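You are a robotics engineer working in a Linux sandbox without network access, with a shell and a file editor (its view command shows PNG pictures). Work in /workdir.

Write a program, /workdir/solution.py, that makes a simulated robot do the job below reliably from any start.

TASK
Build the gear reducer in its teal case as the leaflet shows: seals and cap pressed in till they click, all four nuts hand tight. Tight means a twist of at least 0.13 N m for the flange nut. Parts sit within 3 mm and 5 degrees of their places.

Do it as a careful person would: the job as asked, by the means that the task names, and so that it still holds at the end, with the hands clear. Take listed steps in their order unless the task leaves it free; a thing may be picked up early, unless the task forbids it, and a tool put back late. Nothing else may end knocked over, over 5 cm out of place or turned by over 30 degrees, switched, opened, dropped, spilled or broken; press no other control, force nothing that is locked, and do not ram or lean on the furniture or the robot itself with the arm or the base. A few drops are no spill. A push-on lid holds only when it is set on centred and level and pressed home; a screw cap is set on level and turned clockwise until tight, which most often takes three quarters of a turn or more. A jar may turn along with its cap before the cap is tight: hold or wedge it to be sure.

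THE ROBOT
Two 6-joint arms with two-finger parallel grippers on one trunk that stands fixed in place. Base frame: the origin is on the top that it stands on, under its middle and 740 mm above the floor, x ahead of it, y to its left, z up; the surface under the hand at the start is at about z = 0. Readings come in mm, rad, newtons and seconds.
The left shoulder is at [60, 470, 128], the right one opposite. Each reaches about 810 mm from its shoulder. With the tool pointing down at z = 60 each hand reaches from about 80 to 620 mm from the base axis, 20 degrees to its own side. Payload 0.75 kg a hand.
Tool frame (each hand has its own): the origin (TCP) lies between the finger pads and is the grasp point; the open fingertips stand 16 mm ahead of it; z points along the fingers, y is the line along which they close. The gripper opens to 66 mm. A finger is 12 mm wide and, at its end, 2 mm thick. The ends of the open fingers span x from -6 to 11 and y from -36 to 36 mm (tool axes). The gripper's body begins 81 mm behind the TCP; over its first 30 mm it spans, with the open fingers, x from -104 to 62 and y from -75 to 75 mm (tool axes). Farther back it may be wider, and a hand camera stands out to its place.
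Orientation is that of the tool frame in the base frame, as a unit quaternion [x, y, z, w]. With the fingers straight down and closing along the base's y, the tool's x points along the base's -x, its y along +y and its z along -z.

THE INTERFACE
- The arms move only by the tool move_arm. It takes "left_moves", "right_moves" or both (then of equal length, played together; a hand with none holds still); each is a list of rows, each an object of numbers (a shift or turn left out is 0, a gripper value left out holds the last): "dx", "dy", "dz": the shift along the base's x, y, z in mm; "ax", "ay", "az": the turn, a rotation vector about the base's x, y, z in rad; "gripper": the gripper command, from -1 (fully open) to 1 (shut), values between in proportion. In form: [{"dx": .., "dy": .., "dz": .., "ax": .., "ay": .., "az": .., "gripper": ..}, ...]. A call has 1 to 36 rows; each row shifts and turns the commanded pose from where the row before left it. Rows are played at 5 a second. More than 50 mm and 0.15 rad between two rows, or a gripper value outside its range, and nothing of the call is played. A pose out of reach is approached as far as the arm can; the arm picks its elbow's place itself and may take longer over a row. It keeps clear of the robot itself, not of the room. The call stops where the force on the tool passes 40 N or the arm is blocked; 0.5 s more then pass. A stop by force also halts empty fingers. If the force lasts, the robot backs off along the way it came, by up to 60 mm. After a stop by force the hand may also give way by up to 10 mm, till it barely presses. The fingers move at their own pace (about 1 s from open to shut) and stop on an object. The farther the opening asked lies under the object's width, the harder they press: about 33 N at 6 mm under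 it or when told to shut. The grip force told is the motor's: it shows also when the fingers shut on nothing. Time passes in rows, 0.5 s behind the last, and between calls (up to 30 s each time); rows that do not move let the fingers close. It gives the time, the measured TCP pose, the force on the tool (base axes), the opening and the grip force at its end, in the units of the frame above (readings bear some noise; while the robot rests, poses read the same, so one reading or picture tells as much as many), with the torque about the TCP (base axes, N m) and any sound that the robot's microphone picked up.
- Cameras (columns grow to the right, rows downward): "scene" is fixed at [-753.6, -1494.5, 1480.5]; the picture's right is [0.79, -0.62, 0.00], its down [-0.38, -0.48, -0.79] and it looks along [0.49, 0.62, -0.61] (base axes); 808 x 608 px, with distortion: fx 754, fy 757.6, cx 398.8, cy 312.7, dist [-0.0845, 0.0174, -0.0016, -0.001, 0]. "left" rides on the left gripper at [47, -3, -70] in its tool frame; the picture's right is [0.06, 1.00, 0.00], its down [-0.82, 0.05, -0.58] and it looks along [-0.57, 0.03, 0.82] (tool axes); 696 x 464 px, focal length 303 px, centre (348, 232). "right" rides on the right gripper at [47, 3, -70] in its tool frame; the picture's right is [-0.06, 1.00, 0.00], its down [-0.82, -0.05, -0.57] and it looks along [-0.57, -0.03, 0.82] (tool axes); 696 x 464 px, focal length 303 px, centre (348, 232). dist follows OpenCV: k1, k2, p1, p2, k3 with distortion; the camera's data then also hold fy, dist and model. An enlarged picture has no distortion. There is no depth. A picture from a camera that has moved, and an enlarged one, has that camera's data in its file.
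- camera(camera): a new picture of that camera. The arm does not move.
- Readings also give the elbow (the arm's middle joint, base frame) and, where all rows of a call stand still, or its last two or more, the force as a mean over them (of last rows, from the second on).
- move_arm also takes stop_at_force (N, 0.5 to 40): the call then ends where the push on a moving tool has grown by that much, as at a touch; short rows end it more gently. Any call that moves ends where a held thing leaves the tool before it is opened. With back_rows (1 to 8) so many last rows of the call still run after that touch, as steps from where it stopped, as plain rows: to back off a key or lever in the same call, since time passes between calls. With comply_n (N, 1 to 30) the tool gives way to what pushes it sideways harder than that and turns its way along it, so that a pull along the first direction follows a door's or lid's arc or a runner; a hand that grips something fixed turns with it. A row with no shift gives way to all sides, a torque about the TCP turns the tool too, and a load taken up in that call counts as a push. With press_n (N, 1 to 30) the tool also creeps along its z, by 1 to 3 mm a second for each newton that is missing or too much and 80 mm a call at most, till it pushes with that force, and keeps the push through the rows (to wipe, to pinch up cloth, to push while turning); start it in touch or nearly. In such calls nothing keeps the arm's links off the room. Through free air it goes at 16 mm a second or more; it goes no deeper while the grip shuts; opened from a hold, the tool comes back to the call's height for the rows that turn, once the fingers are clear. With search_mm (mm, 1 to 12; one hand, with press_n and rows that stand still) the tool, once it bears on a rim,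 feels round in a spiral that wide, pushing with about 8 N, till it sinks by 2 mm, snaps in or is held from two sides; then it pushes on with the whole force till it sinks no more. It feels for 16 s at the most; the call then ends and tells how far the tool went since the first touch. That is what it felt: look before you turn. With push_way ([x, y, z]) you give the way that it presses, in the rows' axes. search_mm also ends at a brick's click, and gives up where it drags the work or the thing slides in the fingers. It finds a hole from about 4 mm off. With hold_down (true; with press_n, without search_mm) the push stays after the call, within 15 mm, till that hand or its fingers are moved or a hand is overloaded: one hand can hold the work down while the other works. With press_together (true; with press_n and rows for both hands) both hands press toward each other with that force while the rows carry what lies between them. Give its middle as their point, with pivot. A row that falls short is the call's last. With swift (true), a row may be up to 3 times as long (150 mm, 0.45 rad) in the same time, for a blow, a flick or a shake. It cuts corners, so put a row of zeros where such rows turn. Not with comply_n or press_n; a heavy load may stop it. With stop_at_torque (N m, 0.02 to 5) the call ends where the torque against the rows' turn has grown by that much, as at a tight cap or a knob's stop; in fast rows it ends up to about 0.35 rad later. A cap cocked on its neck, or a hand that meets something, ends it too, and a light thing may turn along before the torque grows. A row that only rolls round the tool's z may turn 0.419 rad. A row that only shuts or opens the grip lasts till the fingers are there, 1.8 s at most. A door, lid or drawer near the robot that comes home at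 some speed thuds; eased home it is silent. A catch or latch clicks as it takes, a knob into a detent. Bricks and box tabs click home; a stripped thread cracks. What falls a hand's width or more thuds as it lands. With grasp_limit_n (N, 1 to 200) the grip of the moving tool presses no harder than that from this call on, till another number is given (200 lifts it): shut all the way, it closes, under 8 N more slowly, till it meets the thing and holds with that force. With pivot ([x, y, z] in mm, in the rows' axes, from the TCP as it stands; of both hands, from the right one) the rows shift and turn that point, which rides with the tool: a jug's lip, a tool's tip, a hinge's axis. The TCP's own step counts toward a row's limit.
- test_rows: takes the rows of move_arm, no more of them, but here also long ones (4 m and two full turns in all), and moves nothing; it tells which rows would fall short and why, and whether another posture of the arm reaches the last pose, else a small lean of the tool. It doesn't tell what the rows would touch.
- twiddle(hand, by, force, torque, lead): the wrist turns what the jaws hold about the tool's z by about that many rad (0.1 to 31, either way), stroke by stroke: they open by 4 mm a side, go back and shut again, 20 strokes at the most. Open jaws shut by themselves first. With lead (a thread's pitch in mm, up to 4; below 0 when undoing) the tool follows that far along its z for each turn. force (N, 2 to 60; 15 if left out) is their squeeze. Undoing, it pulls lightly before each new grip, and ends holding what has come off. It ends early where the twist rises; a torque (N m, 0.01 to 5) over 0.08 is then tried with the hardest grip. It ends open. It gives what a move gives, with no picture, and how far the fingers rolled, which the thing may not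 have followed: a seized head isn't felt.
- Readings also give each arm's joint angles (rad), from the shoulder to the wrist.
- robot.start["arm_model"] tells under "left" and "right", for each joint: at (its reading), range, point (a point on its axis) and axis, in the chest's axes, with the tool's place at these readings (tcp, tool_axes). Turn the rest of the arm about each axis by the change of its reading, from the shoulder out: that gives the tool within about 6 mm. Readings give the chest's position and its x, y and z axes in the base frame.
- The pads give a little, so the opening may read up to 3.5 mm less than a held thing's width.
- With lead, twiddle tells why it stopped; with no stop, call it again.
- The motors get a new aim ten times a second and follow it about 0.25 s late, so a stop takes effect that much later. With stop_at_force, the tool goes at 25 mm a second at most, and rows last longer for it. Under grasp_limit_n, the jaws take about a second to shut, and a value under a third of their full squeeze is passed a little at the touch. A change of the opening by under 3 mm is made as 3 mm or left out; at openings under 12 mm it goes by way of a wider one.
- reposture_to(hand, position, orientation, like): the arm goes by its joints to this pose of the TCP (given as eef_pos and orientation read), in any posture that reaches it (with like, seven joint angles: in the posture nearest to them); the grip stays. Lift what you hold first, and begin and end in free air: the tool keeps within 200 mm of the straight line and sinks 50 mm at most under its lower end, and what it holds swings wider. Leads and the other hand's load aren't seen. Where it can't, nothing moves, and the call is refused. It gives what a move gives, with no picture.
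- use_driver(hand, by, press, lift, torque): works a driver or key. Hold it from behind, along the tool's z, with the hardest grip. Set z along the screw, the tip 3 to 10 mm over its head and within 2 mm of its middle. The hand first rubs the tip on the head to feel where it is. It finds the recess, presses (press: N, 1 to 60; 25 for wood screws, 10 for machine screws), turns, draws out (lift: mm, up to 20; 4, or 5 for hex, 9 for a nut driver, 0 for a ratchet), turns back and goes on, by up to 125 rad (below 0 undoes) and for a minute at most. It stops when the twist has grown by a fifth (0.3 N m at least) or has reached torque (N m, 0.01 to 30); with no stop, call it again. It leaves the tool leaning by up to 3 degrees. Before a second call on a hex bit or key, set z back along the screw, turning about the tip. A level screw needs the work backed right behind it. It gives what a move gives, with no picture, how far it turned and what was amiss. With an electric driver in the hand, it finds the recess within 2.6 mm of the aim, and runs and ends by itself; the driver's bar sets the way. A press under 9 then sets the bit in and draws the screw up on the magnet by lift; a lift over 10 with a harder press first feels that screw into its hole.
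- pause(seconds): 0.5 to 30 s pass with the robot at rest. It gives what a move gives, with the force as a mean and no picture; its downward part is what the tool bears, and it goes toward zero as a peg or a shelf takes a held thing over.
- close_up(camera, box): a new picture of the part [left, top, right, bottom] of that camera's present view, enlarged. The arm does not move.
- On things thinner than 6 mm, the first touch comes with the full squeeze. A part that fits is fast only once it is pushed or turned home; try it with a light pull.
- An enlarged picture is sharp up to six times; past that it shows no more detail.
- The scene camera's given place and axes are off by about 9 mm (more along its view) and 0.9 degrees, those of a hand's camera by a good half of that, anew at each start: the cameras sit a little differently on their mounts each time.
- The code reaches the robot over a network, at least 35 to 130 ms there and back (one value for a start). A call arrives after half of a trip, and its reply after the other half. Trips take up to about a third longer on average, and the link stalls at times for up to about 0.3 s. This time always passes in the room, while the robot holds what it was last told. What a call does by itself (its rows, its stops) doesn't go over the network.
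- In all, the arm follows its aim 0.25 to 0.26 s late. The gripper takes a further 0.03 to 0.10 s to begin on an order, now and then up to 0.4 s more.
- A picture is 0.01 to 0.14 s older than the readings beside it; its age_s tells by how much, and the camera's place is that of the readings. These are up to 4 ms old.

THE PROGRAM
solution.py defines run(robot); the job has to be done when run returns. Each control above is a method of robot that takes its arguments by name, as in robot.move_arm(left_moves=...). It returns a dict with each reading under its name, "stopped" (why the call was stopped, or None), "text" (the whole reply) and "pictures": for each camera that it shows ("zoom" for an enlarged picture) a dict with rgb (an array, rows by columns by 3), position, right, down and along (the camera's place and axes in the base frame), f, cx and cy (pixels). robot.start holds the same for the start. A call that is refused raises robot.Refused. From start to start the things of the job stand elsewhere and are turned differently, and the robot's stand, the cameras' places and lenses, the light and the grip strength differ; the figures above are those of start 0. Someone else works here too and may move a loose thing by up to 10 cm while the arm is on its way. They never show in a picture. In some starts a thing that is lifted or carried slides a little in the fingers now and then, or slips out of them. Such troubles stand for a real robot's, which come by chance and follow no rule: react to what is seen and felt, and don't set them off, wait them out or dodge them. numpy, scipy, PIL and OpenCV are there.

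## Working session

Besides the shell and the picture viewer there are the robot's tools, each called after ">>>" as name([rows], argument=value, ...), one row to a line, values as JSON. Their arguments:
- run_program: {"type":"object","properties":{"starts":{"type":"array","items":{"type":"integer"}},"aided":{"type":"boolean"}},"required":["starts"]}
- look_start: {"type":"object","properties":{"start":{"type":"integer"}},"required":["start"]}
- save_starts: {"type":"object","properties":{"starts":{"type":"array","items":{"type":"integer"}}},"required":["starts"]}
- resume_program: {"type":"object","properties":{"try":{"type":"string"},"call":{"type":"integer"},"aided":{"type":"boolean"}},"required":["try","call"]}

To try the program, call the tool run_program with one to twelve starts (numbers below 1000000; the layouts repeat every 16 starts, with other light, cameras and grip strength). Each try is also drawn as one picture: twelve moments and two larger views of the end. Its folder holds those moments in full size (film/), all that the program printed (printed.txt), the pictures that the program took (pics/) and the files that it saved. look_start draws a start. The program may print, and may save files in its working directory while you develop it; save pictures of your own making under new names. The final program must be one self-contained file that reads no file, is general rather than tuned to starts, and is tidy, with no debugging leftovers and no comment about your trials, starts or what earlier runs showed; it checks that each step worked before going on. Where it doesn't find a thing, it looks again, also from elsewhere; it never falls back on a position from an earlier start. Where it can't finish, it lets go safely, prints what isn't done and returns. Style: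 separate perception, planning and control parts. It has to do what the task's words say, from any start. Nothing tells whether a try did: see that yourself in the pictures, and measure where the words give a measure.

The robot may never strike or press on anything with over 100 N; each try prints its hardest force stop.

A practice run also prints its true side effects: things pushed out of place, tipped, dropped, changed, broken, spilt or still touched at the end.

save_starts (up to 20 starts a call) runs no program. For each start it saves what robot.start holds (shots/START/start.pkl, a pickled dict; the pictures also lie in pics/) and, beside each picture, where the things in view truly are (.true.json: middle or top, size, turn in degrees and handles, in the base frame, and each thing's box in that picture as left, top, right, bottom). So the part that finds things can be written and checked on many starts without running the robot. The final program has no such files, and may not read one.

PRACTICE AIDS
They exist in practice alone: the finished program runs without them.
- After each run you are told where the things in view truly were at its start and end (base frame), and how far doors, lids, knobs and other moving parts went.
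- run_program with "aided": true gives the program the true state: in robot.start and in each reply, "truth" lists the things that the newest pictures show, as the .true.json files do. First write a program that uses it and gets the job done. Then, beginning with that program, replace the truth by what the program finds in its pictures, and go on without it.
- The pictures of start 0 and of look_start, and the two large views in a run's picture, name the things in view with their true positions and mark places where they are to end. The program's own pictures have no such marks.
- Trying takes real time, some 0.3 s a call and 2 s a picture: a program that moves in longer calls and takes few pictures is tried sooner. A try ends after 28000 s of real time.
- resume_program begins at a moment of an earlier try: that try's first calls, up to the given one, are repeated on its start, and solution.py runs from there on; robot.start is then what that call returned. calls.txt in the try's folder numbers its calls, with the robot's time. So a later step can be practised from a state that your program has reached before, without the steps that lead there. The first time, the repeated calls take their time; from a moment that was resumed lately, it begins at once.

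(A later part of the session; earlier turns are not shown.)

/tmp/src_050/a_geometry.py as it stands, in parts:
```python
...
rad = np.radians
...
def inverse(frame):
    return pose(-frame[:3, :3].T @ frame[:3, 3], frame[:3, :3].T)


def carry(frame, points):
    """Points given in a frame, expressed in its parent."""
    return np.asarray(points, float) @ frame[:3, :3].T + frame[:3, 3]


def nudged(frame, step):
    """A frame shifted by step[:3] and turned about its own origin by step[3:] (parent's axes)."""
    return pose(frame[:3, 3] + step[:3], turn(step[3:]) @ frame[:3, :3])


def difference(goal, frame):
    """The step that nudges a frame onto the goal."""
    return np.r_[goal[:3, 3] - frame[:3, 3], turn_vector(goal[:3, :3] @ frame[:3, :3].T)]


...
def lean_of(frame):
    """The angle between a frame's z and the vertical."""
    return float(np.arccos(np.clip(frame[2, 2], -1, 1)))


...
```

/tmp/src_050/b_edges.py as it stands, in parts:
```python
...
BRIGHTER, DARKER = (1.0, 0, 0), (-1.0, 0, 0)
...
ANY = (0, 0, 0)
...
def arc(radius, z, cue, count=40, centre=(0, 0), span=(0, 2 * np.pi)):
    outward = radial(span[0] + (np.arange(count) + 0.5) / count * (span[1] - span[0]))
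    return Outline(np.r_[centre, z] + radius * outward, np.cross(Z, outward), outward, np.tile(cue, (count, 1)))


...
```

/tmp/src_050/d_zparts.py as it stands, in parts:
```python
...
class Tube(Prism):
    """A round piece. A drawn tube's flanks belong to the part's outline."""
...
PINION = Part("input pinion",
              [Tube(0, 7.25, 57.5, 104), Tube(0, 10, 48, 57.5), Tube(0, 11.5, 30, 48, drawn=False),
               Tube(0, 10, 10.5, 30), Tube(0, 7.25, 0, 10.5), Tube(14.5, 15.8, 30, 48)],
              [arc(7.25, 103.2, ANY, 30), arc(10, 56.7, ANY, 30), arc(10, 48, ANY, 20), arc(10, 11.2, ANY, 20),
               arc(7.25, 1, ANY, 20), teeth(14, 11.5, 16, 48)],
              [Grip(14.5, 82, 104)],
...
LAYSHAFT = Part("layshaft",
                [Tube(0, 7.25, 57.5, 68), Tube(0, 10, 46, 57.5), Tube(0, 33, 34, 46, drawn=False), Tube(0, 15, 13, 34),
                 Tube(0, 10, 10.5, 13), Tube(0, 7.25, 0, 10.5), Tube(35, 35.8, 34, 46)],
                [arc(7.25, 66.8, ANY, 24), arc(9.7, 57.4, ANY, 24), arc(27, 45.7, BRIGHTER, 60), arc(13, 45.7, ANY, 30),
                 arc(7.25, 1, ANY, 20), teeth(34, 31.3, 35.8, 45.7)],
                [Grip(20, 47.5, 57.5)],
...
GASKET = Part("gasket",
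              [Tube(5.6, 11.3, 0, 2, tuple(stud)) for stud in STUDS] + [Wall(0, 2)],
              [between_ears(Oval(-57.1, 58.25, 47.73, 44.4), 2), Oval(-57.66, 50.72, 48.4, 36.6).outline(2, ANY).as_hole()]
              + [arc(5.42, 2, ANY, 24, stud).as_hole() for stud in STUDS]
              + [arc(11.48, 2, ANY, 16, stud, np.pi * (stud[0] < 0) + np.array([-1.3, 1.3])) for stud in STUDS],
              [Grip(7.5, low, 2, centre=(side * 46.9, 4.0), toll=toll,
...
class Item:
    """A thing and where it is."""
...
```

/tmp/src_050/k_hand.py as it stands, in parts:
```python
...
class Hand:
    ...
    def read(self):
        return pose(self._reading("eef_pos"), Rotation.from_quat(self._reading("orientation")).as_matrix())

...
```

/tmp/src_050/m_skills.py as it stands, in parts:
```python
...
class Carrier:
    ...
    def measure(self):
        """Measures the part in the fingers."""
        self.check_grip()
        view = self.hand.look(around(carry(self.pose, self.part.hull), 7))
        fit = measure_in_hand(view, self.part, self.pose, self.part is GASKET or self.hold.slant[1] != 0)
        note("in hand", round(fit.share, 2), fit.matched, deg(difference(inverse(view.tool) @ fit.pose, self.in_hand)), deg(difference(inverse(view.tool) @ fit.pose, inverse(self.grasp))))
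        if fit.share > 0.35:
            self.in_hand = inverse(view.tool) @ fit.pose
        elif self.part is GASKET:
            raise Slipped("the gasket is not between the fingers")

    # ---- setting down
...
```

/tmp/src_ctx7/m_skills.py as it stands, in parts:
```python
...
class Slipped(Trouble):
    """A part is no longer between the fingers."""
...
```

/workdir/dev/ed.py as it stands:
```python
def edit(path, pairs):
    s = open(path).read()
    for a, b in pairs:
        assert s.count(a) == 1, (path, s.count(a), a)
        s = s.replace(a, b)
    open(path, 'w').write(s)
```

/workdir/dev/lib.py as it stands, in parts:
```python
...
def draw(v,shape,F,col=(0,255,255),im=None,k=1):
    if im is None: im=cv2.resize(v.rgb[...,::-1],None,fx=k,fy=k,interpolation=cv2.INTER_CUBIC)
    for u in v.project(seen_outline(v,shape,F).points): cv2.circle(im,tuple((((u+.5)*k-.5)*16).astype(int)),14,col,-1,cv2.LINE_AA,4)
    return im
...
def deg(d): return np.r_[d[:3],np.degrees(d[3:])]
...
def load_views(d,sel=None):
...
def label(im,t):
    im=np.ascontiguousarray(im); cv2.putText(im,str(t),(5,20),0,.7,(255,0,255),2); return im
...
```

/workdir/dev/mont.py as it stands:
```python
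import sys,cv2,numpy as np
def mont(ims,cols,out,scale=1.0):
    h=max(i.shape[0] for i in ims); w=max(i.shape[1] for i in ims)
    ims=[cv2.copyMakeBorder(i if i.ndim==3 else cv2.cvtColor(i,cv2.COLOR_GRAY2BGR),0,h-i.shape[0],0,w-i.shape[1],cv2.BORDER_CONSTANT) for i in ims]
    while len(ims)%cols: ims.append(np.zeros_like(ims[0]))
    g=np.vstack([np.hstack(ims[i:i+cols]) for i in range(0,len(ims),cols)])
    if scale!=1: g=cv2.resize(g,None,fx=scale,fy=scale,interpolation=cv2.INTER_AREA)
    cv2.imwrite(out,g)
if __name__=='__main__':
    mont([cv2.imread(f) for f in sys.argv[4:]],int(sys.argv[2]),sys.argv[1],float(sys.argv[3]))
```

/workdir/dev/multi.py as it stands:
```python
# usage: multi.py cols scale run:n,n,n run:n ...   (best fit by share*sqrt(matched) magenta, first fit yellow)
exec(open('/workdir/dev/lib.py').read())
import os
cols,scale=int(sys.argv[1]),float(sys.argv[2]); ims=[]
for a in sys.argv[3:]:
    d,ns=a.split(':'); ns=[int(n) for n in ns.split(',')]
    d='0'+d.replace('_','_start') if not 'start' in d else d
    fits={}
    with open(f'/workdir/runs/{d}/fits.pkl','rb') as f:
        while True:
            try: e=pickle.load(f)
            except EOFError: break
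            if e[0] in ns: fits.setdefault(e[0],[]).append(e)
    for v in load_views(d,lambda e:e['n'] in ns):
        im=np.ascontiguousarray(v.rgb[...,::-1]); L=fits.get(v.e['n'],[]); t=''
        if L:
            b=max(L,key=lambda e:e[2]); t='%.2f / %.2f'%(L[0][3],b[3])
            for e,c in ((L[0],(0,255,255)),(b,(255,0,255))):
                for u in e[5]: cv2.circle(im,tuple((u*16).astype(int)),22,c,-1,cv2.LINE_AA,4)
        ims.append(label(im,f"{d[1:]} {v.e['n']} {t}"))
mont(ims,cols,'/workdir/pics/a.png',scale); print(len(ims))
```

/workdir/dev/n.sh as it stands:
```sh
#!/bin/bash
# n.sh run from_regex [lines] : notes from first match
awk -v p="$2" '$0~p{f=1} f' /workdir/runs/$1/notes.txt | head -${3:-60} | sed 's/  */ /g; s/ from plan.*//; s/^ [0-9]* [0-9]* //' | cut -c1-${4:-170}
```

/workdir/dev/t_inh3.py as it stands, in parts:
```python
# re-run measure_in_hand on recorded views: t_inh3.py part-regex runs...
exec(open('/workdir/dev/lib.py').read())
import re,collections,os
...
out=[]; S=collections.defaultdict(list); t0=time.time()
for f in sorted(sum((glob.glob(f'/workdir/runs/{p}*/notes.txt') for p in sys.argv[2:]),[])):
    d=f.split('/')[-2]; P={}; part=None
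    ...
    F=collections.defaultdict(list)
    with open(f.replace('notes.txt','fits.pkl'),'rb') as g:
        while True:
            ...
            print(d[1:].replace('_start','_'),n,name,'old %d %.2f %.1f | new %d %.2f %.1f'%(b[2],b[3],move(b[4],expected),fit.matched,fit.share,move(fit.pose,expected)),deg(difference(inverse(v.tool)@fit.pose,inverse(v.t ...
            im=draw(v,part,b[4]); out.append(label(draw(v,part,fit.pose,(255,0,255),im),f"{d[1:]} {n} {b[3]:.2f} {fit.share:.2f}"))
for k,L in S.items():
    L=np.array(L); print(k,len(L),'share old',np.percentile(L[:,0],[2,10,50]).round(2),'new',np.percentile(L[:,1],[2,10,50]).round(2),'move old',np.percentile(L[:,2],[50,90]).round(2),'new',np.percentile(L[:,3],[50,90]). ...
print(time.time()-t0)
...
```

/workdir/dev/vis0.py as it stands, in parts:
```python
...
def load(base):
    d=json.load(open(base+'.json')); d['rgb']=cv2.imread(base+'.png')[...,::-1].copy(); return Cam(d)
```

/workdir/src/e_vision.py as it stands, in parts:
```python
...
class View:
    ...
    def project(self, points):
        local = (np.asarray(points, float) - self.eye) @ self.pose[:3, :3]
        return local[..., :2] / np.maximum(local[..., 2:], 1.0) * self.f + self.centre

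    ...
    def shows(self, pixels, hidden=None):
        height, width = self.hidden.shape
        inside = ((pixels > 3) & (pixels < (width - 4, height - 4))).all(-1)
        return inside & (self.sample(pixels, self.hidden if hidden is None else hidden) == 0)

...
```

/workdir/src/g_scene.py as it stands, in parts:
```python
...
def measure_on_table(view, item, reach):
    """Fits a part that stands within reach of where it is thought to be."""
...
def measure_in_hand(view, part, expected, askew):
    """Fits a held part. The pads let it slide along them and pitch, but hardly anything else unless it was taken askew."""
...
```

View /workdir/pics/a.png

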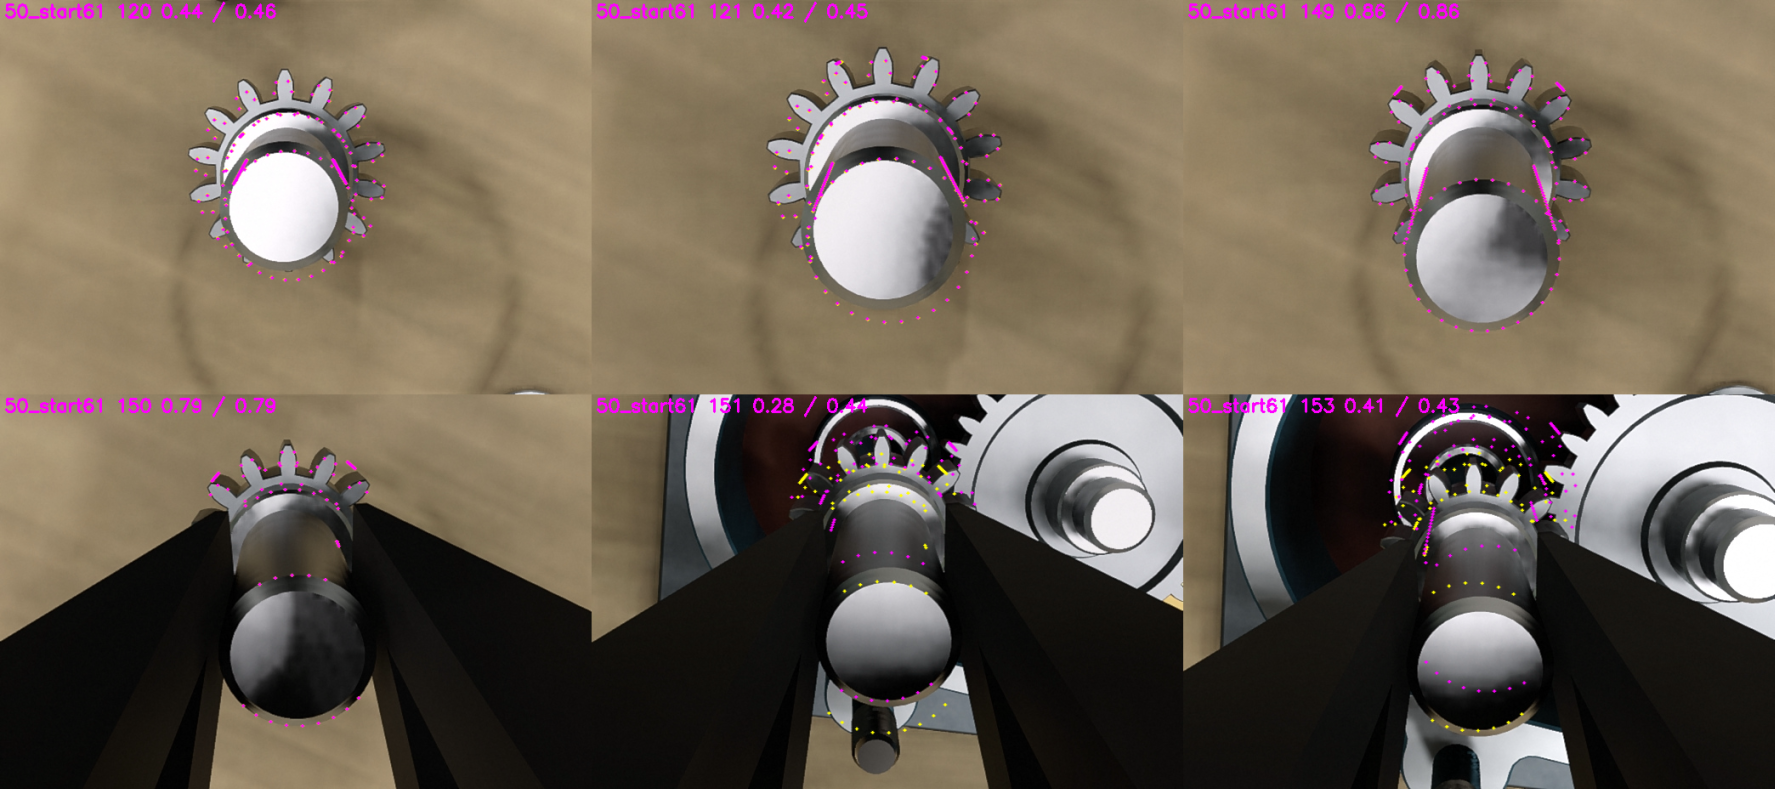

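```bash
cd /workdir; cat > dev/t_sight.py <<'E'
# re-run measure_on_table on recorded sights: t_sight.py part-regex runs...
exec(open('/workdir/dev/lib.py').read())
import re,collections,os
PARTS={v.name:v for v in list(globals().values()) if isinstance(v,Part)}
if os.environ.get('MOD'): exec(os.environ['MOD'])
out=[]; S=collections.defaultdict(list); t0=time.time()
for f in sorted(sum((glob.glob(f'/workdir/runs/{p}*/notes.txt') for p in sys.argv[2:]),[])):
    d=f.split('/')[-2]; P={}; reach=9
    for l in open(f):
        if ' PLAN ' in l: reach=9
        m=re.search(r'p(\d+) sight ([a-z ]+) ([\d.]+) \[([^\]]*)\]',l)
        if m:
            if re.search(sys.argv[1],m.group(2)): P[int(m.group(1))]=(m.group(2),reach,np.array(m.group(4).split(),float))
            reach=3
    F=collections.defaultdict(list)
    with open(f.replace('notes.txt','fits.pkl'),'rb') as g:
        while True:
            try: e=pickle.load(g)
            except EOFError: break
            if e[0] in P: F[e[0]].append(e[:5])
    for v in load_views(d,lambda e:e['n'] in P):
        n=v.e['n']; name,reach,c=P[n]; part=PARTS[name]; b=max(F[n],key=lambda e:e[2])
        if b[4][2,3]>15 and lean_of(b[4])<.3: continue
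        c=np.r_[c[:3],rad(c[3:])]; expected=nudged(b[4],-c)
        fit=measure_on_table(v,Item(part,expected),reach)
        move=lambda a,b:np.linalg.norm(carry(a,[0*Z,part.height*Z])-carry(b,[0*Z,part.height*Z]),axis=1).max()
        S[name].append((b[3],fit.share,move(b[4],fit.pose)))
        if move(fit.pose,b[4])>1.2 or fit.share<.55:
            print(d[1:].replace('_start','_'),n,name,'old %d %.2f | new %d %.2f'%(b[2],b[3],fit.matched,fit.share),deg(difference(fit.pose,b[4])).round(1))
            im=draw(v,part,b[4]); out.append(label(draw(v,part,fit.pose,(255,0,255),im),f"{d[1:]} {n} {b[3]:.2f} {fit.share:.2f}"))
for k,L in S.items():
    L=np.array(L); print(k,len(L),'share old',np.percentile(L[:,0],[2,10,50]).round(2),'new',np.percentile(L[:,1],[2,10,50]).round(2),'move',np.percentile(L[:,2],[50,90]).round(2))
print(time.time()-t0)
if out: mont(out[:12],4,'/workdir/pics/a.png',.68)
E
cat > /tmp/e2.py <<'E'
exec(open('/workdir/dev/ed.py').read())
edit('/workdir/src/d_zparts.py',[('''[Tube(0, 7.25, 57.5, 104), Tube(0, 10, 48, 57.5), Tube(0, 11.5, 30, 48, drawn=False),
               Tube(0, 10, 10.5, 30), Tube(0, 7.25, 0, 10.5), Tube(14.5, 15.8, 30, 48)],
              [arc(7.25, 103.2, ANY, 30), arc(10, 56.7''','''[Tube(0, 7.25, 57.5, 104), Tube(0, 10, 48, 57.5), Tube(0, 15.8, 30, 48), Tube(0, 10, 10.5, 30), Tube(0, 7.25, 0, 10.5)],
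              [arc(6.2, 104, ANY, 30), arc(7.25, 103.2, ANY, 30), arc(10, 56.7'''),
('''[arc(7.25, 66.8, ANY, 24), arc(9.7, 57.4, ANY, 24), arc(27, 45.7, BRIGHTER, 60), arc(13, 45.7, ANY, 30),
                 arc(7.25, 1, ANY, 20), teeth''','''[arc(6.2, 67.7, ANY, 24), arc(7.25, 66.8, ANY, 24), arc(9.7, 57.4, ANY, 24), arc(27, 45.7, BRIGHTER, 60),
                 arc(13, 45.7, ANY, 30), arc(7.25, 1, ANY, 20), teeth''')])
E
python /tmp/e2.py; rm -f pics/a.png; (python dev/t_inh3.py 'pinion|layshaft' 048 050 > /tmp/o2.txt 2>&1 &) ; python dev/t_sight.py 'pinion|layshaft' 045 048 050; sleep 20; grep -v "50_61 1[5-7]" /tmp/o2.txt
```

```text
48_54 157 input pinion old 67 0.32 | new 170 0.75 [ 4.7 -4.1  0.5  0.1 -0.   5.7]
48_54 202 input pinion old 63 0.30 | new 170 0.75 [-4.7  4.1 -0.2  5.1  5.8 -5.7]
48_54 241 input pinion old 67 0.32 | new 153 0.68 [ 5.5 -3.8  0.5  4.7  5.8  4.8]
50_54 113 input pinion old 113 0.73 | new 87 0.58 [-0.6 -0.6  0.9  2.6 -0.1 -0.1]
50_61 120 input pinion old 73 0.46 | new 179 0.93 [-0.4 -0.5 -0.7  0.2 -0.1 -3.5]
50_61 121 input pinion old 77 0.45 | new 169 0.92 [-0.4 -0.3 -0.9  0.3 -0.1 -3.2]
50_61 178 input pinion old 26 0.15 | new 31 0.15 [-1.1 -0.8  0.1  0.1 -0.1 24. ]
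50_67 142 layshaft old 156 0.56 | new 162 0.54 [-0.  -0.   0.1  0.   0.1  0.1]
layshaft 50 share old [0.59 0.67 0.71] new [0.56 0.62 0.67] move [0.02 0.04]
input pinion 73 share old [0.31 0.62 0.75] new [0.59 0.64 0.71] move [0.17 0.89]
77.97880959510803
48_49 145 input pinion old 57 0.34 10.9 | new 117 0.66 13.9 [ 3.4 -1.5 13.1  0.7 -1.1 -0.6]
48_49 146 input pinion old 58 0.35 4.1 | new 116 0.66 13.8 [ 3.8 -2.1 12.7  0.7 -1.2 -1. ]
48_49 148 input pinion old 75 0.45 0.4 | new 119 0.67 12.2 [ 0.5 -1.3 11.9  0.9 -1.9 -0. ]
48_49 150 input pinion old 82 0.48 9.7 | new 119 0.67 11.3 [ 3.3 -1.3 10.5  0.9 -0.6 -0.2]
48_50 122 input pinion old 95 0.60 3.3 | new 116 0.67 0.9 [ 0.3  0.2  0.4 -0.2  0.5 -0.2]
48_54 198 input pinion old 63 0.47 1.5 | new 71 0.45 4.9 [-2.2 -0.4  4.3 -0.1 -0.4 -0.2]
48_54 201 input pinion old 70 0.51 0.7 | new 81 0.52 4.2 [-1.7 -0.3  3.8  0.4 -0.9  0.2]
50_54 125 input pinion old 96 0.71 8.7 | new 79 0.54 0.9 [-0.4  0.3  0.6  0.2 -0.5  0.7]
50_58 163 input pinion old 88 0.54 6.4 | new 98 0.58 4.6 [ 3.3 -0.2 -3.1  0.1  1.   0. ]
50_61 237 input pinion old 56 0.77 2.8 | new 71 0.72 2.1 [-1.7 -0.9 -0.2  0.3  0.   1.1]
layshaft 65 share old [0.58 0.62 0.69] new [0.58 0.6  0.64] move old [0.63 1.46] new [0.67 1.46]
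input pinion 124 share old [0.25 0.35 0.64] new [0.27 0.39 0.65] move old [1.09 9.69] new [ 1.22 11.6 ]
57.82886052131653
```

```bash
cd /workdir; cat > /tmp/v1.py <<'E'
exec(open('/workdir/dev/lib.py').read())
ims=[]
for d,ns,part in (('050_start54',(113,125),PINION),('048_start54',(157,198),PINION),('050_start67',(142,),LAYSHAFT),('050_start58',(163,),PINION)):
    F={}
    with open(f'/workdir/runs/{d}/fits.pkl','rb') as g:
        while True:
            try: e=pickle.load(g)
            except EOFError: break
            if e[0] in ns: F.setdefault(e[0],[]).append(e)
    for v in load_views(d,lambda e:e['n'] in ns):
        b=max(F[v.e['n']],key=lambda e:e[2])
        fit=measure_on_table(v,Item(part,b[4]),3) if v.e['n'] in (113,157,142) else measure_in_hand(v,part,b[4],False)
        ims.append(label(draw(v,part,fit.pose,(255,0,255)),f"{d} {v.e['n']} {fit.share:.2f}"))
mont(ims,3,'/workdir/pics/a.png',.95)
E
rm -f pics/a.png; python /tmp/v1.py
```

```text
(no output)
```

View /workdir/pics/a.png

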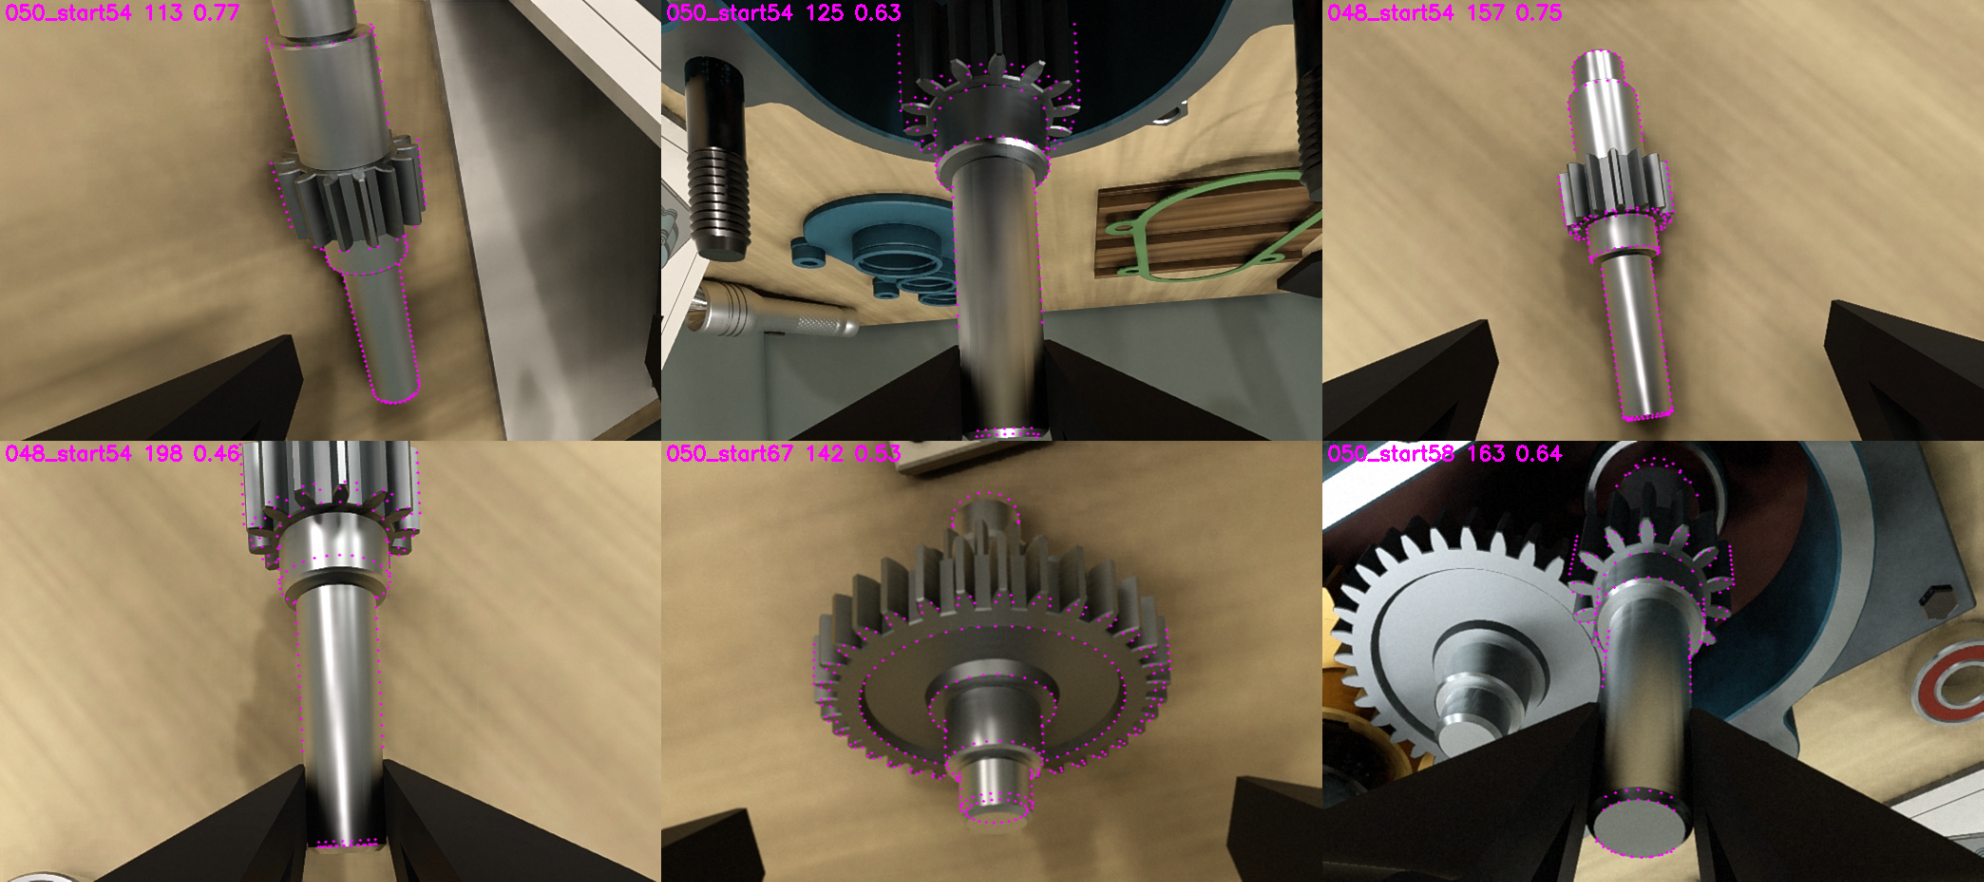

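```bash
cd /workdir; python - <<'E'
import json,glob
for f in sorted(glob.glob('shots/0/pics/*scene*.true.json')):
    j=json.load(open(f))
    for t in (j if isinstance(j,list) else j.get('things',j)):
        if 'shaft' in t['name']: print(t)
E
python - <<'E'
exec(open('/workdir/dev/lib.py').read())
for v in load_views('050_start67',lambda e:e['n']==142):
    for t in v.e['truth']:
        if 'lay' in t['name']: print(t)
E
dev/n.sh 050_start67 "CHECKPOINT layshaft " 22 200
```

```text
{'name': 'hollow output shaft', 'centre': [386.0, -248.0, 44.0], 'size': [31.0, 31.0, 88.0], 'yaw': -135.0, 'tilt': 0, 'foot_top_z': [0.0, 88.0], 'box': [446, 339, 458, 367]}
{'name': 'input pinion shaft', 'centre': [422.0, -361.0, 52.0], 'size': [32.0, 31.0, 104.0], 'yaw': 72.0, 'tilt': 0, 'foot_top_z': [0.0, 104.0], 'box': [482, 351, 493, 382]}
{'name': 'layshaft gear', 'centre': [606.0, -290.0, 34.0], 'size': [72.0, 72.0, 68.0], 'yaw': -9.0, 'tilt': 0, 'foot_top_z': [0.0, 69.0], 'box': [505, 325, 529, 344]}
{'name': 'layshaft gear', 'centre': [564.0, -378.0, 27.0], 'size': [72.0, 72.0, 68.0], 'yaw': -90.0, 'tilt': 50, 'foot_top_z': [-29.0, 83.0]}
1319 485 c340 p141 CHECKPOINT layshaft 340
1321 485 c340 p141 PLAN layshaft [ 537.19 -372.05 5.08] right 0.0 [45. 0. 0.98 10. ] 24 True
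1325 491 c343 p142 sight layshaft 0.56 [ 0.11 -0.05 -0.22 0.07 0.02 -0.16]
1329 494 c346 p143 sight layshaft 0.59 [-0.23 0.31 -0.02 0.77 0.08 0.15]
1331 500 c349 p143 at grasp [ 0.29 -0.3 -1.06 0.22 -0.31 -0.26]
1332 501 c350 p143 gripped 19.3 20
1334 503 c352 p144 in hand 0.68 127 [ 0.24 0.63 0.41 -1.22 -0.45 -0.27] [ 0.97 0.37 -1.28 -1.04 -0.06 -0.51]
1340 511 c354 p145 in hand 0.63 117 [ 0.16 -0.08 -0.43 -0.06 0.41 -0.07] [ 1.13 0.29 -1.71 -1.1 0.35 -0.57]
1341 511 c355 p146 case seen 0.42 48 [ 0.07 -0.39 0.64 0.06 0. -0.05]
1342 513 c356 p146 go 29.0 [0. 0.] [ 2.04 -1.42 28.3 -0.26 -0.18 -0.37] [ 0.3 1.9 -2.5]
1343 513 c357 p147 in hand 0.66 126 [ 0.27 0.22 0.16 -0.01 -0.07 -0.02] [ 1.4 0.5 -1.55 -1.11 0.28 -0.59]
1343 513 c358 p148 case seen 0.5 150 [-0.04 -0.71 0.55 -0.03 -0.08 -0.12]
1344 514 c359 p148 go 22.0 [0. 0.] [-0.1 0.1 23.2 0.13 -0.04 -0.18] [ 0.5 -0.1 -1.5]
1345 516 c360 p148 go 17.0 [0. 0.] [-0.06 0.37 16.77 0.51 -0.36 0.49] [-0.3 1.9 -1.3]
1346 518 c361 p148 low 9.5 [0. 0.] [-2.23 0.23 8.87 0.33 0.26 -0.05] [-2. -4.2 -3.7] -2.4
1348 519 c362 p148 low 6.5 [0. 0.] [-1.44 -0.13 5.75 0.57 0.13 0.31] [ 1. 1.2 -2. ] -0.7
1350 520 c363 p148 low 0.0 [0. 0.] [-1.21 0.14 0.6 0.35 0.27 0.23] [-1.3 -3.6 -3.2] -1.9
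1350 520 c363 p148 ENTERED 0
1353 528 c368 p149 case seen 0.49 476 [-0.02 -0.66 0.3 0.04 -0.06 -0.13]
1360 528 c369 p150 INSPECT layshaft 0.6 177 [-0.44 0.64 -1.44 0.08 0.12 -0.54]
1360 528 c369 p150 TRUTH layshaft gear [ 2. -1.] t0 y-65.0 z[18.0, 86.0]
1360 528 c369 p150 CHECKPOINT input pinion 369
```

```bash
cd /workdir; cat > /tmp/e3.py <<'E'
exec(open('/workdir/dev/ed.py').read())
edit('/workdir/src/d_zparts.py',[('''[arc(6.2, 67.7, ANY, 24), arc(7.25, 66.8, ANY, 24), arc(9.7, 57.4, ANY, 24), arc(27, 45.7, BRIGHTER, 60),
                 arc(13, 45.7, ANY, 30), arc(7.25, 1, ANY, 20), teeth''','''[arc(7.25, 66.8, ANY, 24), arc(9.7, 57.4, ANY, 24), arc(27, 45.7, BRIGHTER, 60), arc(13, 45.7, ANY, 30),
                 arc(7.25, 1, ANY, 20), teeth''')])
edit('/workdir/src/m_skills.py',[('''        if fit.share > 0.35:
            self.in_hand = inverse(view.tool) @ fit.pose
        elif self.part is GASKET:
            raise Slipped("the gasket is not between the fingers")
''','''        moved = np.linalg.norm(carry(fit.pose - self.pose, self.part.hull), axis=1).max()
        if fit.share > (0.35 if moved < 3 else 0.52):
            self.in_hand = inverse(view.tool) @ fit.pose
        elif self.part is GASKET and fit.share < 0.35:
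            raise Slipped("the gasket is not between the fingers")
''')])
E
python /tmp/e3.py; grep -n "def carry" -A4 src/a_geometry.py; rm -f pics/a.png; python dev/multi.py 3 0.85 48_51:179,180,182 48_47:203,204 48_46:268;  dev/n.sh 050_start57 "CHECKPOINT layshaft " 40 330
```

```text
42:def carry(frame, points):
43-    """Points given in a frame, expressed in its parent."""
44-    return np.asarray(points, float) @ frame[:3, :3].T + frame[:3, 3]
45-
46-
6
1203 499 c338 p135 CHECKPOINT layshaft 338
1203 499 c338 p135 PLAN layshaft [ 572.22 -375.91 0.13] right 0.0 [12. 0. 10. 70.] 34 True
1209 507 c342 p136 sight layshaft 0.66 [-0.35 -1.38 -1.36 -0.07 -0.03 -0. ]
1211 509 c345 p137 sight layshaft 0.67 [ 0.1 -0.09 -0.46 -0.07 -0. -0.06]
1213 515 c349 p137 at grasp [-1.16 1.15 0.5 0.12 -0.25 -0.13]
1214 516 c350 p137 gripped 19.4 20
1216 518 c352 p138 in hand 0.71 130 [-0.02 -0.68 0.25 0.5 -0.12 -0.25] [-0.7 -1.03 0.65 0.89 0.18 -0.42]
1219 523 c353 p138 >> stopped in row 18 (right hand): the held thing left the tool; the commanded pose is now the measured one heard: thud
1220 525 c355 p138 TROUBLE Missing('the right hand has lost its part')
1336 554 c395 p164 STOCK [('cover', [424.0, 314.0, -1.0], [0.99, 0.86]), ('gasket', [255.0, 406.0, 10.0], [1.0, 0.95]), ('cap', [333.0, -172.0, 0.0], [0.99, 0.78]), ('large bearing', [366.0, -387.0, -0.0], [0.99, 0.94]), ('small bearing', [241.0, -259.0, -1.0], [0.99, 0.96]), ('small bearing', [587.0, -246.0, -1.0], [0.98, 0.93]
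1348 588 c398 p165 case seen 0.56 654 [ 0.16 -0.15 0.7 -0.02 -0.06 -0.02]
1354 588 c399 p166 INSPECT layshaft 0.23 71 [-7.38 -2.6 9.27 -2.6 -1.71 4. ]
1354 588 c399 p166 TRUTH 
1358 596 c402 p167 case seen 0.58 672 [ 0.22 0.08 -0.02 -0.1 -0.16 -0.05]
1365 596 c403 p168 INSPECT layshaft 0.24 71 [ 0.22 0.14 7.59 -1.5 -15.39 -1.96]
1365 596 c403 p168 TRUTH 
1369 606 c406 p169 case seen 0.57 655 [-0.46 -0.37 0.72 -0. 0.05 -0.18]
1377 606 c407 p170 INSPECT layshaft 0.25 75 [ 1.51 8.06 5.79 -0.65 -0.47 -0.04]
1377 606 c407 p170 TRUTH 
1377 606 c407 p170 TROUBLE Missing('no layshaft is within reach')
1459 640 c447 p196 STOCK [('cover', [424.0, 314.0, -0.0], [0.99, 0.77]), ('gasket', [255.0, 406.0, 11.0], [1.0, 0.96]), ('cap', [333.0, -172.0, 0.0], [1.0, 0.79]), ('large bearing', [366.0, -388.0, -0.0], [0.99, 0.98]), ('small bearing', [241.0, -260.0, -1.0], [0.99, 0.99]), ('small bearing', [585.0, -246.0, -1.0], [0.98, 0.9]),
1472 674 c450 p197 case seen 0.7 661 [ 0.35 0.05 0.09 0. -0.21 -0.04]
1480 674 c451 p198 INSPECT layshaft 0.35 90 [ -0.12 0.28 2.34 -17.29 -7.89 5.7 ]
1480 674 c451 p198 TRUTH 
1485 686 c455 p199 case seen 0.61 701 [ 0.19 0.11 0.48 -0.21 -0.24 -0.06]
1492 686 c456 p200 INSPECT layshaft 0.24 67 [ -0.34 -0.43 14.26 0.55 -16.32 0.77]
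1492 686 c456 p200 TRUTH 
1497 696 c459 p201 case seen 0.56 679 [-0.45 -0.26 0.39 -0.05 0.07 -0.21]
1503 696 c460 p202 INSPECT layshaft 0.26 75 [ 0.28 0.21 -0.14 21.75 10.02 0.8 ]
1503 696 c460 p202 TRUTH 
1503 696 c460 p202 TROUBLE Missing('no layshaft is within reach')
1612 732 c500 p228 STOCK [('cover', [424.0, 314.0, -0.0], [0.99, 0.87]), ('gasket', [255.0, 406.0, 11.0], [1.0, 0.98]), ('cap', [332.0, -173.0, 0.0], [0.99, 0.8]), ('large bearing', [367.0, -388.0, -0.0], [0.99, 0.96]), ('small bearing', [241.0, -259.0, -1.0], [1.0, 0.95]), ('small bearing', [585.0, -246.0, -1.0], [0.99, 0.95]),
1623 766 c503 p229 case seen 0.69 656 [ 0.46 -0.07 -0.03 -0.06 -0.19 -0.03]
1629 766 c504 p230 INSPECT layshaft 0.31 91 [ 0.12 -0.39 0.34 14.03 -7.62 4.32]
1629 766 c504 p230 TRUTH 
1635 777 c508 p231 case seen 0.59 692 [ 0.15 -0.07 0.16 -0.11 -0.17 -0.06]
1642 777 c509 p232 INSPECT layshaft 0.25 77 [-9.32 3.96 6.15 3.51 -1.49 -2.11]
1642 777 c509 p232 TRUTH 
1646 786 c512 p233 case seen 0.55 638 [-0.06 -0.41 0.65 -0.08 0.04 -0.15]
1651 786 c513 p234 INSPECT layshaft 0.25 73 [-0.07 -0.16 13.48 0.86 -1.7 3.72]
```

View /workdir/pics/a.png

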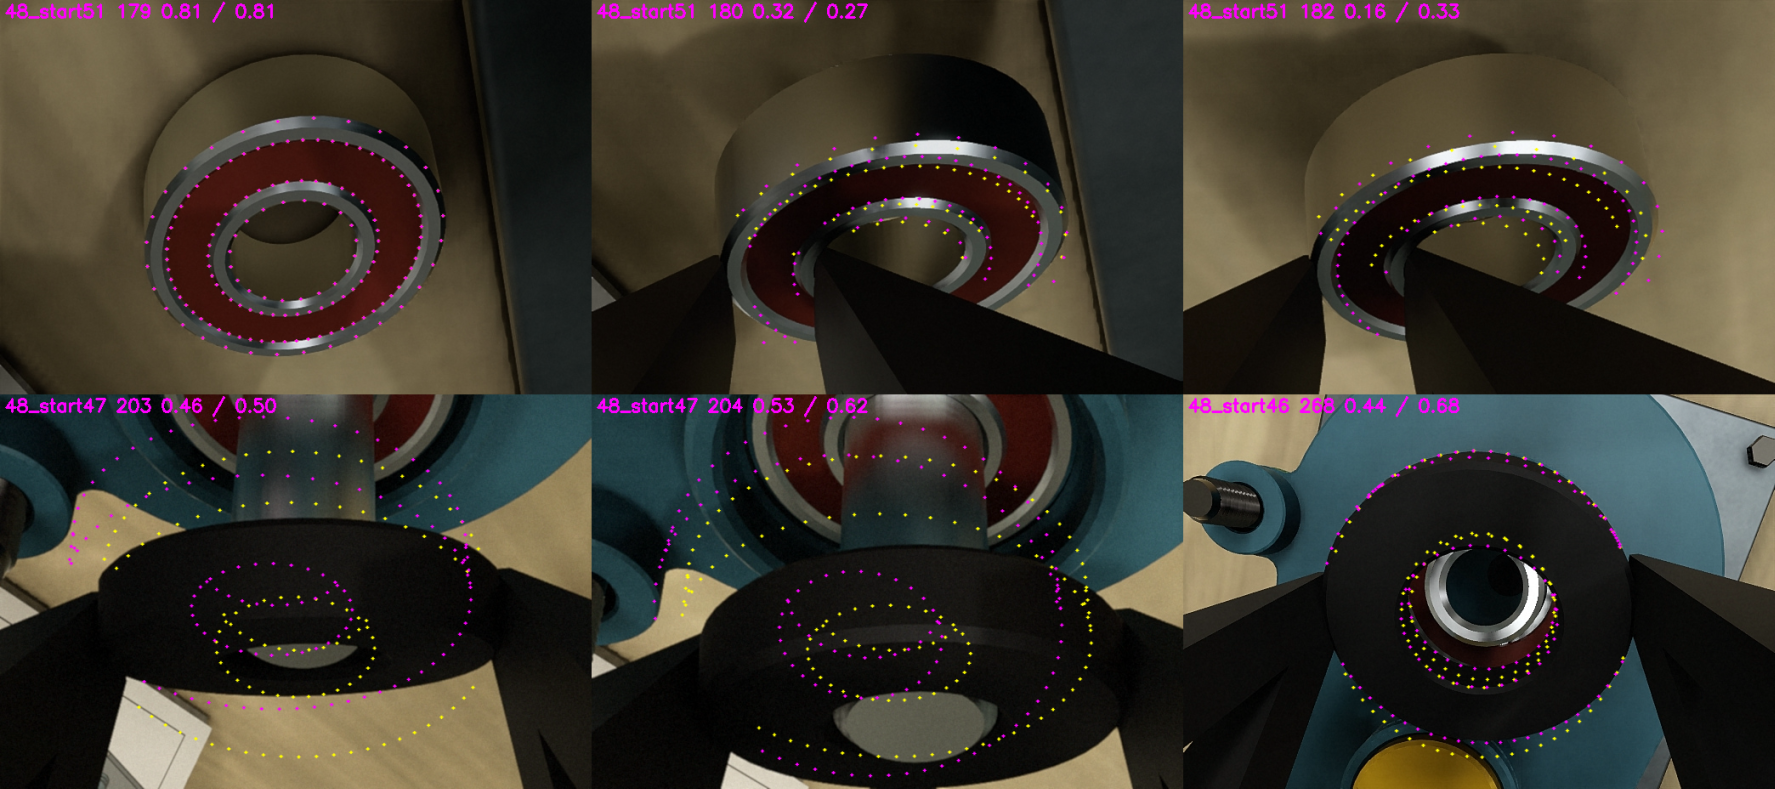

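```bash
cd /workdir; dev/n.sh 048_start47 "CHECKPOINT small seal" 45 190 | cut -c11-; sed -n 1,58p src/b_edges.py
```

```text
600 p193 CHECKPOINT small seal 600
600 p193 PLAN small seal [ 331.61 -195.99 -0.61] right 0.0 [24. 0. 50. 60.] 22 True
604 p194 sight small seal 0.95 [ 1.68 0.28 1.89 0.06 -0.11 -0.01]
607 p195 sight small seal 0.95 [-0.12 -0.09 -0.01 0.03 -0.09 -0.02]
609 p195 at grasp [-1.69 -0.15 0.44 0.16 -0.08 0.14]
610 p195 gripped 35.4 38
612 p196 in hand 0.78 81 [-0.97 -0.2 0.86 -0.21 -0.61 0.42] [-1.65 -0.21 1.64 0.04 -0.74 0.51]
614 p197 in hand 0.88 94 [-0.31 0.01 0.97 -0.25 -0.53 0.43] [-1.96 -0.19 2.62 -0.21 -1.26 0.95]
615 p198 case seen 0.63 182 [ 1.24 -0.97 -0.28 -0.07 -0.07 -0.05]
616 p198 go 51.5 [0. 0.] [-0.26 -0.34 50.81 0.2 0.2 -0.06] [-3.2 -7.6 -1.9]
617 p199 in hand 0.9 94 [-0.31 -0.18 0.17 0.03 -0.05 0.05] [-2.27 -0.37 2.79 -0.17 -1.31 0.99]
618 p200 case seen 0.61 258 [ 1.43 -0.37 -0.88 -0.05 -0.08 0.01]
619 p200 go 44.5 [0. 0.] [ 1.05 -0.24 46.32 -0.2 -0.52 -0.09] [0.9 1. 1.2]
620 p200 go 39.5 [0. 0.] [-0.74 1.09 35.5 -0.15 0.47 -0.03] [1.1 2.1 1.6]
625 p200 low 32.0 [0. 0.] [ 1.87 1.64 33.98 0.41 -0.45 0.01] [2. 8.1 4.1] 2.5
630 p200 low 3.0 [0. 0.] [ 1.95 3.02 10.91 1.65 -0.85 0.07] [-1.7 -2.5 5.3] 3.7
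631 p200 go 39.5 [0. 0.] [ 2.52 -0.12 58.42 1.36 -0.83 0.02] [-2.2 -4.7 -2.9]
632 p201 in hand 0.92 99 [ 1.26 0.09 -1.6 0.18 2.69 -0.43] [-1.01 -0.28 1.19 0.02 1.38 0.57]
637 p201 low 39.5 [0. 0.] [ 1.58 1.59 40.48 1.81 -0.89 -0.06] [ 2.2 0.5 11.4] 9.8
639 p201 low 32.0 [0. 0.] [ 0.57 1.35 40.62 1.28 -0.91 -0.12] [ 2.6 1.8 10. ] 8.4
640 p201 go 39.5 [0. 0.] [-1.34 -0.25 42.16 0.41 -0.18 -0.02] [-2.5 -4.7 -2. ]
641 p202 in hand 0.5 54 [-0.58 -0.59 -0.12 0.22 -2.84 -0.42] [-1.59 -0.88 1.07 0.23 -1.46 0.15]
643 p202 low 39.5 [0. 0.] [ 0.16 0.77 40.52 0.55 -0.33 -0.27] [ 0.4 -1.8 13. ] 11.4
644 p202 low 32.0 [0. 0.] [ 2.21 1.55 39.99 0.96 -0.52 -0.34] [-0.2 -1.8 19.8] 18.2
645 p202 go 39.5 [0.5 0. ] [ 2.32 1.51 39.96 0.75 -0.36 -0.44] [-2.5 -6.4 10. ]
646 p203 in hand 0.5 64 [ 3.84 -1.92 0.99 0.07 5.48 -0.08] [ 2.25 -2.79 2.06 0.3 4.02 0.06]
650 p203 low 32.0 [0.5 0. ] [ 2.26 0.51 27.4 0.33 -0.49 0.18] [ 1.3 -0.2 11.9] 1.9
653 p203 low 3.0 [0.5 0. ] [ 3.12 2.41 23.15 2.3 -1.71 0.39] [ -5.4 -12.4 23.4] 13.4
654 p203 go 39.5 [-0.44 0.41] [ 0.25 -1.51 21.6 -2.53 0.79 0.5 ] [-1.1 -4. -1.6]
655 p204 in hand 0.62 81 [ -0.67 -2.66 2.71 -0.1 -15.45 0.07] [ 1.57 -5.45 4.77 0.18 -11.43 0.16]
656 p204 low 32.0 [-0.44 0.41] [ 2.39 -3.08 20.21 6.53 -3.36 -2. ] [ 4.1 3.7 -6.6] -16.6
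661 p204 low 3.0 [-0.44 0.41] [ 2.97 -1.2 -0.88 5.77 -3.04 -1.85] [ 0.1 -7.5 12.7] 2.7
661 p204 ENTERED 4
667 p205 case seen 0.62 676 [-0.29 -0.36 -0.11 0.02 -0.02 0.06]
668 p206 INSPECT small seal 0.79 93 [ 0.54 -0.2 6.64 -7.82 -9.04 -0.01]
668 p206 TRUTH small oil seal [-3. 41.] t8 y78.0 z[89.0, 104.0]
670 p207 case seen 0.59 648 [-0.22 -0.43 0.13 -0.08 -0.06 0.19]
673 p207 touched left 24 [ 0.12 0.08 1.4 -0.33 -0.41 0. ] [-1.9 2. 2.4]
674 p207 bear 12.0 [-3.7 3.4 18.9] [364.74 89.1 111.24]
675 p207 >> None heard: snap
675 p207 bear 23.27 [-6.8 7.3 28.2] [364.53 89.19 110.62]
677 p207 CHECKPOINT cap 677
677 p207 PLAN cap [115.41 -24.14 0.05] left 0.0 [ 0. 0. 280. 300.] 36 True
680 p208 sight cap 0.87 [ 0.17 -0.43 0.66 -0.01 -0. 0. ]
683 p209 sight cap 0.93 [ 0.08 0.18 0.11 -0.01 0.01 -0. ]

# ======================================================================================
# GEOMETRY: outlines
# ======================================================================================

# How the colour changes when an edge is crossed outward, as weights on log brightness,
# log red/green and log green/blue. ANY stands for a change of any kind.
BRIGHTER, DARKER = (1.0, 0, 0), (-1.0, 0, 0)
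REDDER, LESS_RED = (0, 1.0, 0), (0, -1.0, 0)
WARMER, LESS_YELLOW = (0, 0.8, 1.2), (0, 0, -1.0)
ANY = (0, 0, 0)


@dataclass
class Outline:
    """Edge points of a shape with the edge's direction, the way across it and the colour change."""
    points: np.ndarray
    along: np.ndarray
    across: np.ndarray
    cue: np.ndarray

    def __getitem__(self, keep):
        return Outline(self.points[keep], self.along[keep], self.across[keep], self.cue[keep])

    def __len__(self):
        return len(self.points)

    def placed(self, frame):
        axes = frame[:3, :3].T
        return Outline(carry(frame, self.points), self.along @ axes, self.across @ axes, self.cue)

    def as_hole(self):
        return Outline(self.points, self.along, -self.across, self.cue)

    def faces(self, eye, least=0.0):
        """Which points have their outward side turned to the eye."""
        return (unit(eye - self.points) * self.across).sum(1) > least

    def shaded(self, eye):
        """The edges of a top face: those that face the eye border on a dark side."""
        return Outline(self.points, self.along, self.across, np.where(self.faces(eye)[:, None], DARKER, self.cue))

    @staticmethod
    def join(pieces):
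        return Outline(*(np.vstack([getattr(piece, name) for piece in pieces])
                         for name in ("points", "along", "across", "cue")))


def arc(radius, z, cue, count=40, centre=(0, 0), span=(0, 2 * np.pi)):
    outward = radial(span[0] + (np.arange(count) + 0.5) / count * (span[1] - span[0]))
    return Outline(np.r_[centre, z] + radius * outward, np.cross(Z, outward), outward, np.tile(cue, (count, 1)))


def segment(start, end, across, cue, count):
    start, end = np.asarray(start, float), np.asarray(end, float)
    points = start + ((np.arange(count) + 0.5) / count)[:, None] * (end - start)
    return Outline(points, *(np.tile(row, (count, 1)).astype(float) for row in (unit(end - start), across, cue)))
```

```bash
cd /workdir; cat dev/t_surv.py; python - <<'E'
exec(open('/workdir/dev/lib.py').read())
V=load_views('050_start57',lambda e:138<e['n']<=164)
print([(v.e['n'],v.side,v.e['wide']) for v in V])
ims=[]
for v in V:
    u=v.project(np.array([510,-255,27.]))
    if v.shows(u[None])[0]:
        x,y=u.astype(int); im=cv2.copyMakeBorder(v.rgb[...,::-1],200,200,200,200,cv2.BORDER_CONSTANT)[y:y+400,x:x+400]; ims.append(label(im,v.e['n']))
mont(ims,4,'/workdir/pics/a.png')
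E
```

```text
exec(open('/workdir/dev/lib.py').read())
for s in sys.argv[1:]:
    d=s if '_' in s else '028_start'+s; C,V=sweep_views(d); I=true_items(d); t0=time.time(); o=[]
    B=Bench(C.case(),[Item(MAST, pose([-10, 0, 0])), Item(PEDESTAL, pose([60, 470, 0])), Item(PEDESTAL, pose([60, -470, 0]))])
    wanted=[st.part for st in STEPS]
    take_stock(V,B,wanted,[a.shoulder for a in C.arms.values()])
    for p in SEARCH_ORDER:
        if sum(i.part is p for i in B.loose)<wanted.count(p): o.append('NO '+p.name)
    for it in B.loose:
        p=it.part
        c=carry(it.pose,p.height/2*Z)[:2]; near=min(I,key=lambda i:length(i.place[:2]-c)); e=length(near.place[:2]-c)
        if not(near.part is p and e<22) and not(p is NUT and it.why[1]>.6) or it.why[1]<.6 or not it.upright:
            o.append('%s %s%.2f/%.2f%s'%(p.name,'' if it.upright else 'T',*it.why,'*%d'%e if near.part is p and e<25 else '(%s)'%(near.part.name[:7] if e<25 else '%d,%d'%(*c,))))
    print(s,round(time.time()-t0),'; '.join(o),flush=True)
    pickle.dump(dict(case=B.case.pose,fx=[(i.part.name,i.pose) for i in B.fixtures],loose=[(i.part.name,i.pose) for i in B.loose],bare=B.bare_spots),open(f'/workdir/dev/bench_{s}.pkl','wb'))
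[(140, 'right', True), (142, 'right', True), (144, 'right', True), (146, 'right', True), (148, 'right', True), (150, 'right', True), (152, 'right', True), (154, 'right', True), (156, 'left', True), (158, 'left', True), (160, 'left', True), (162, 'left', True), (164, 'left', True)]
```

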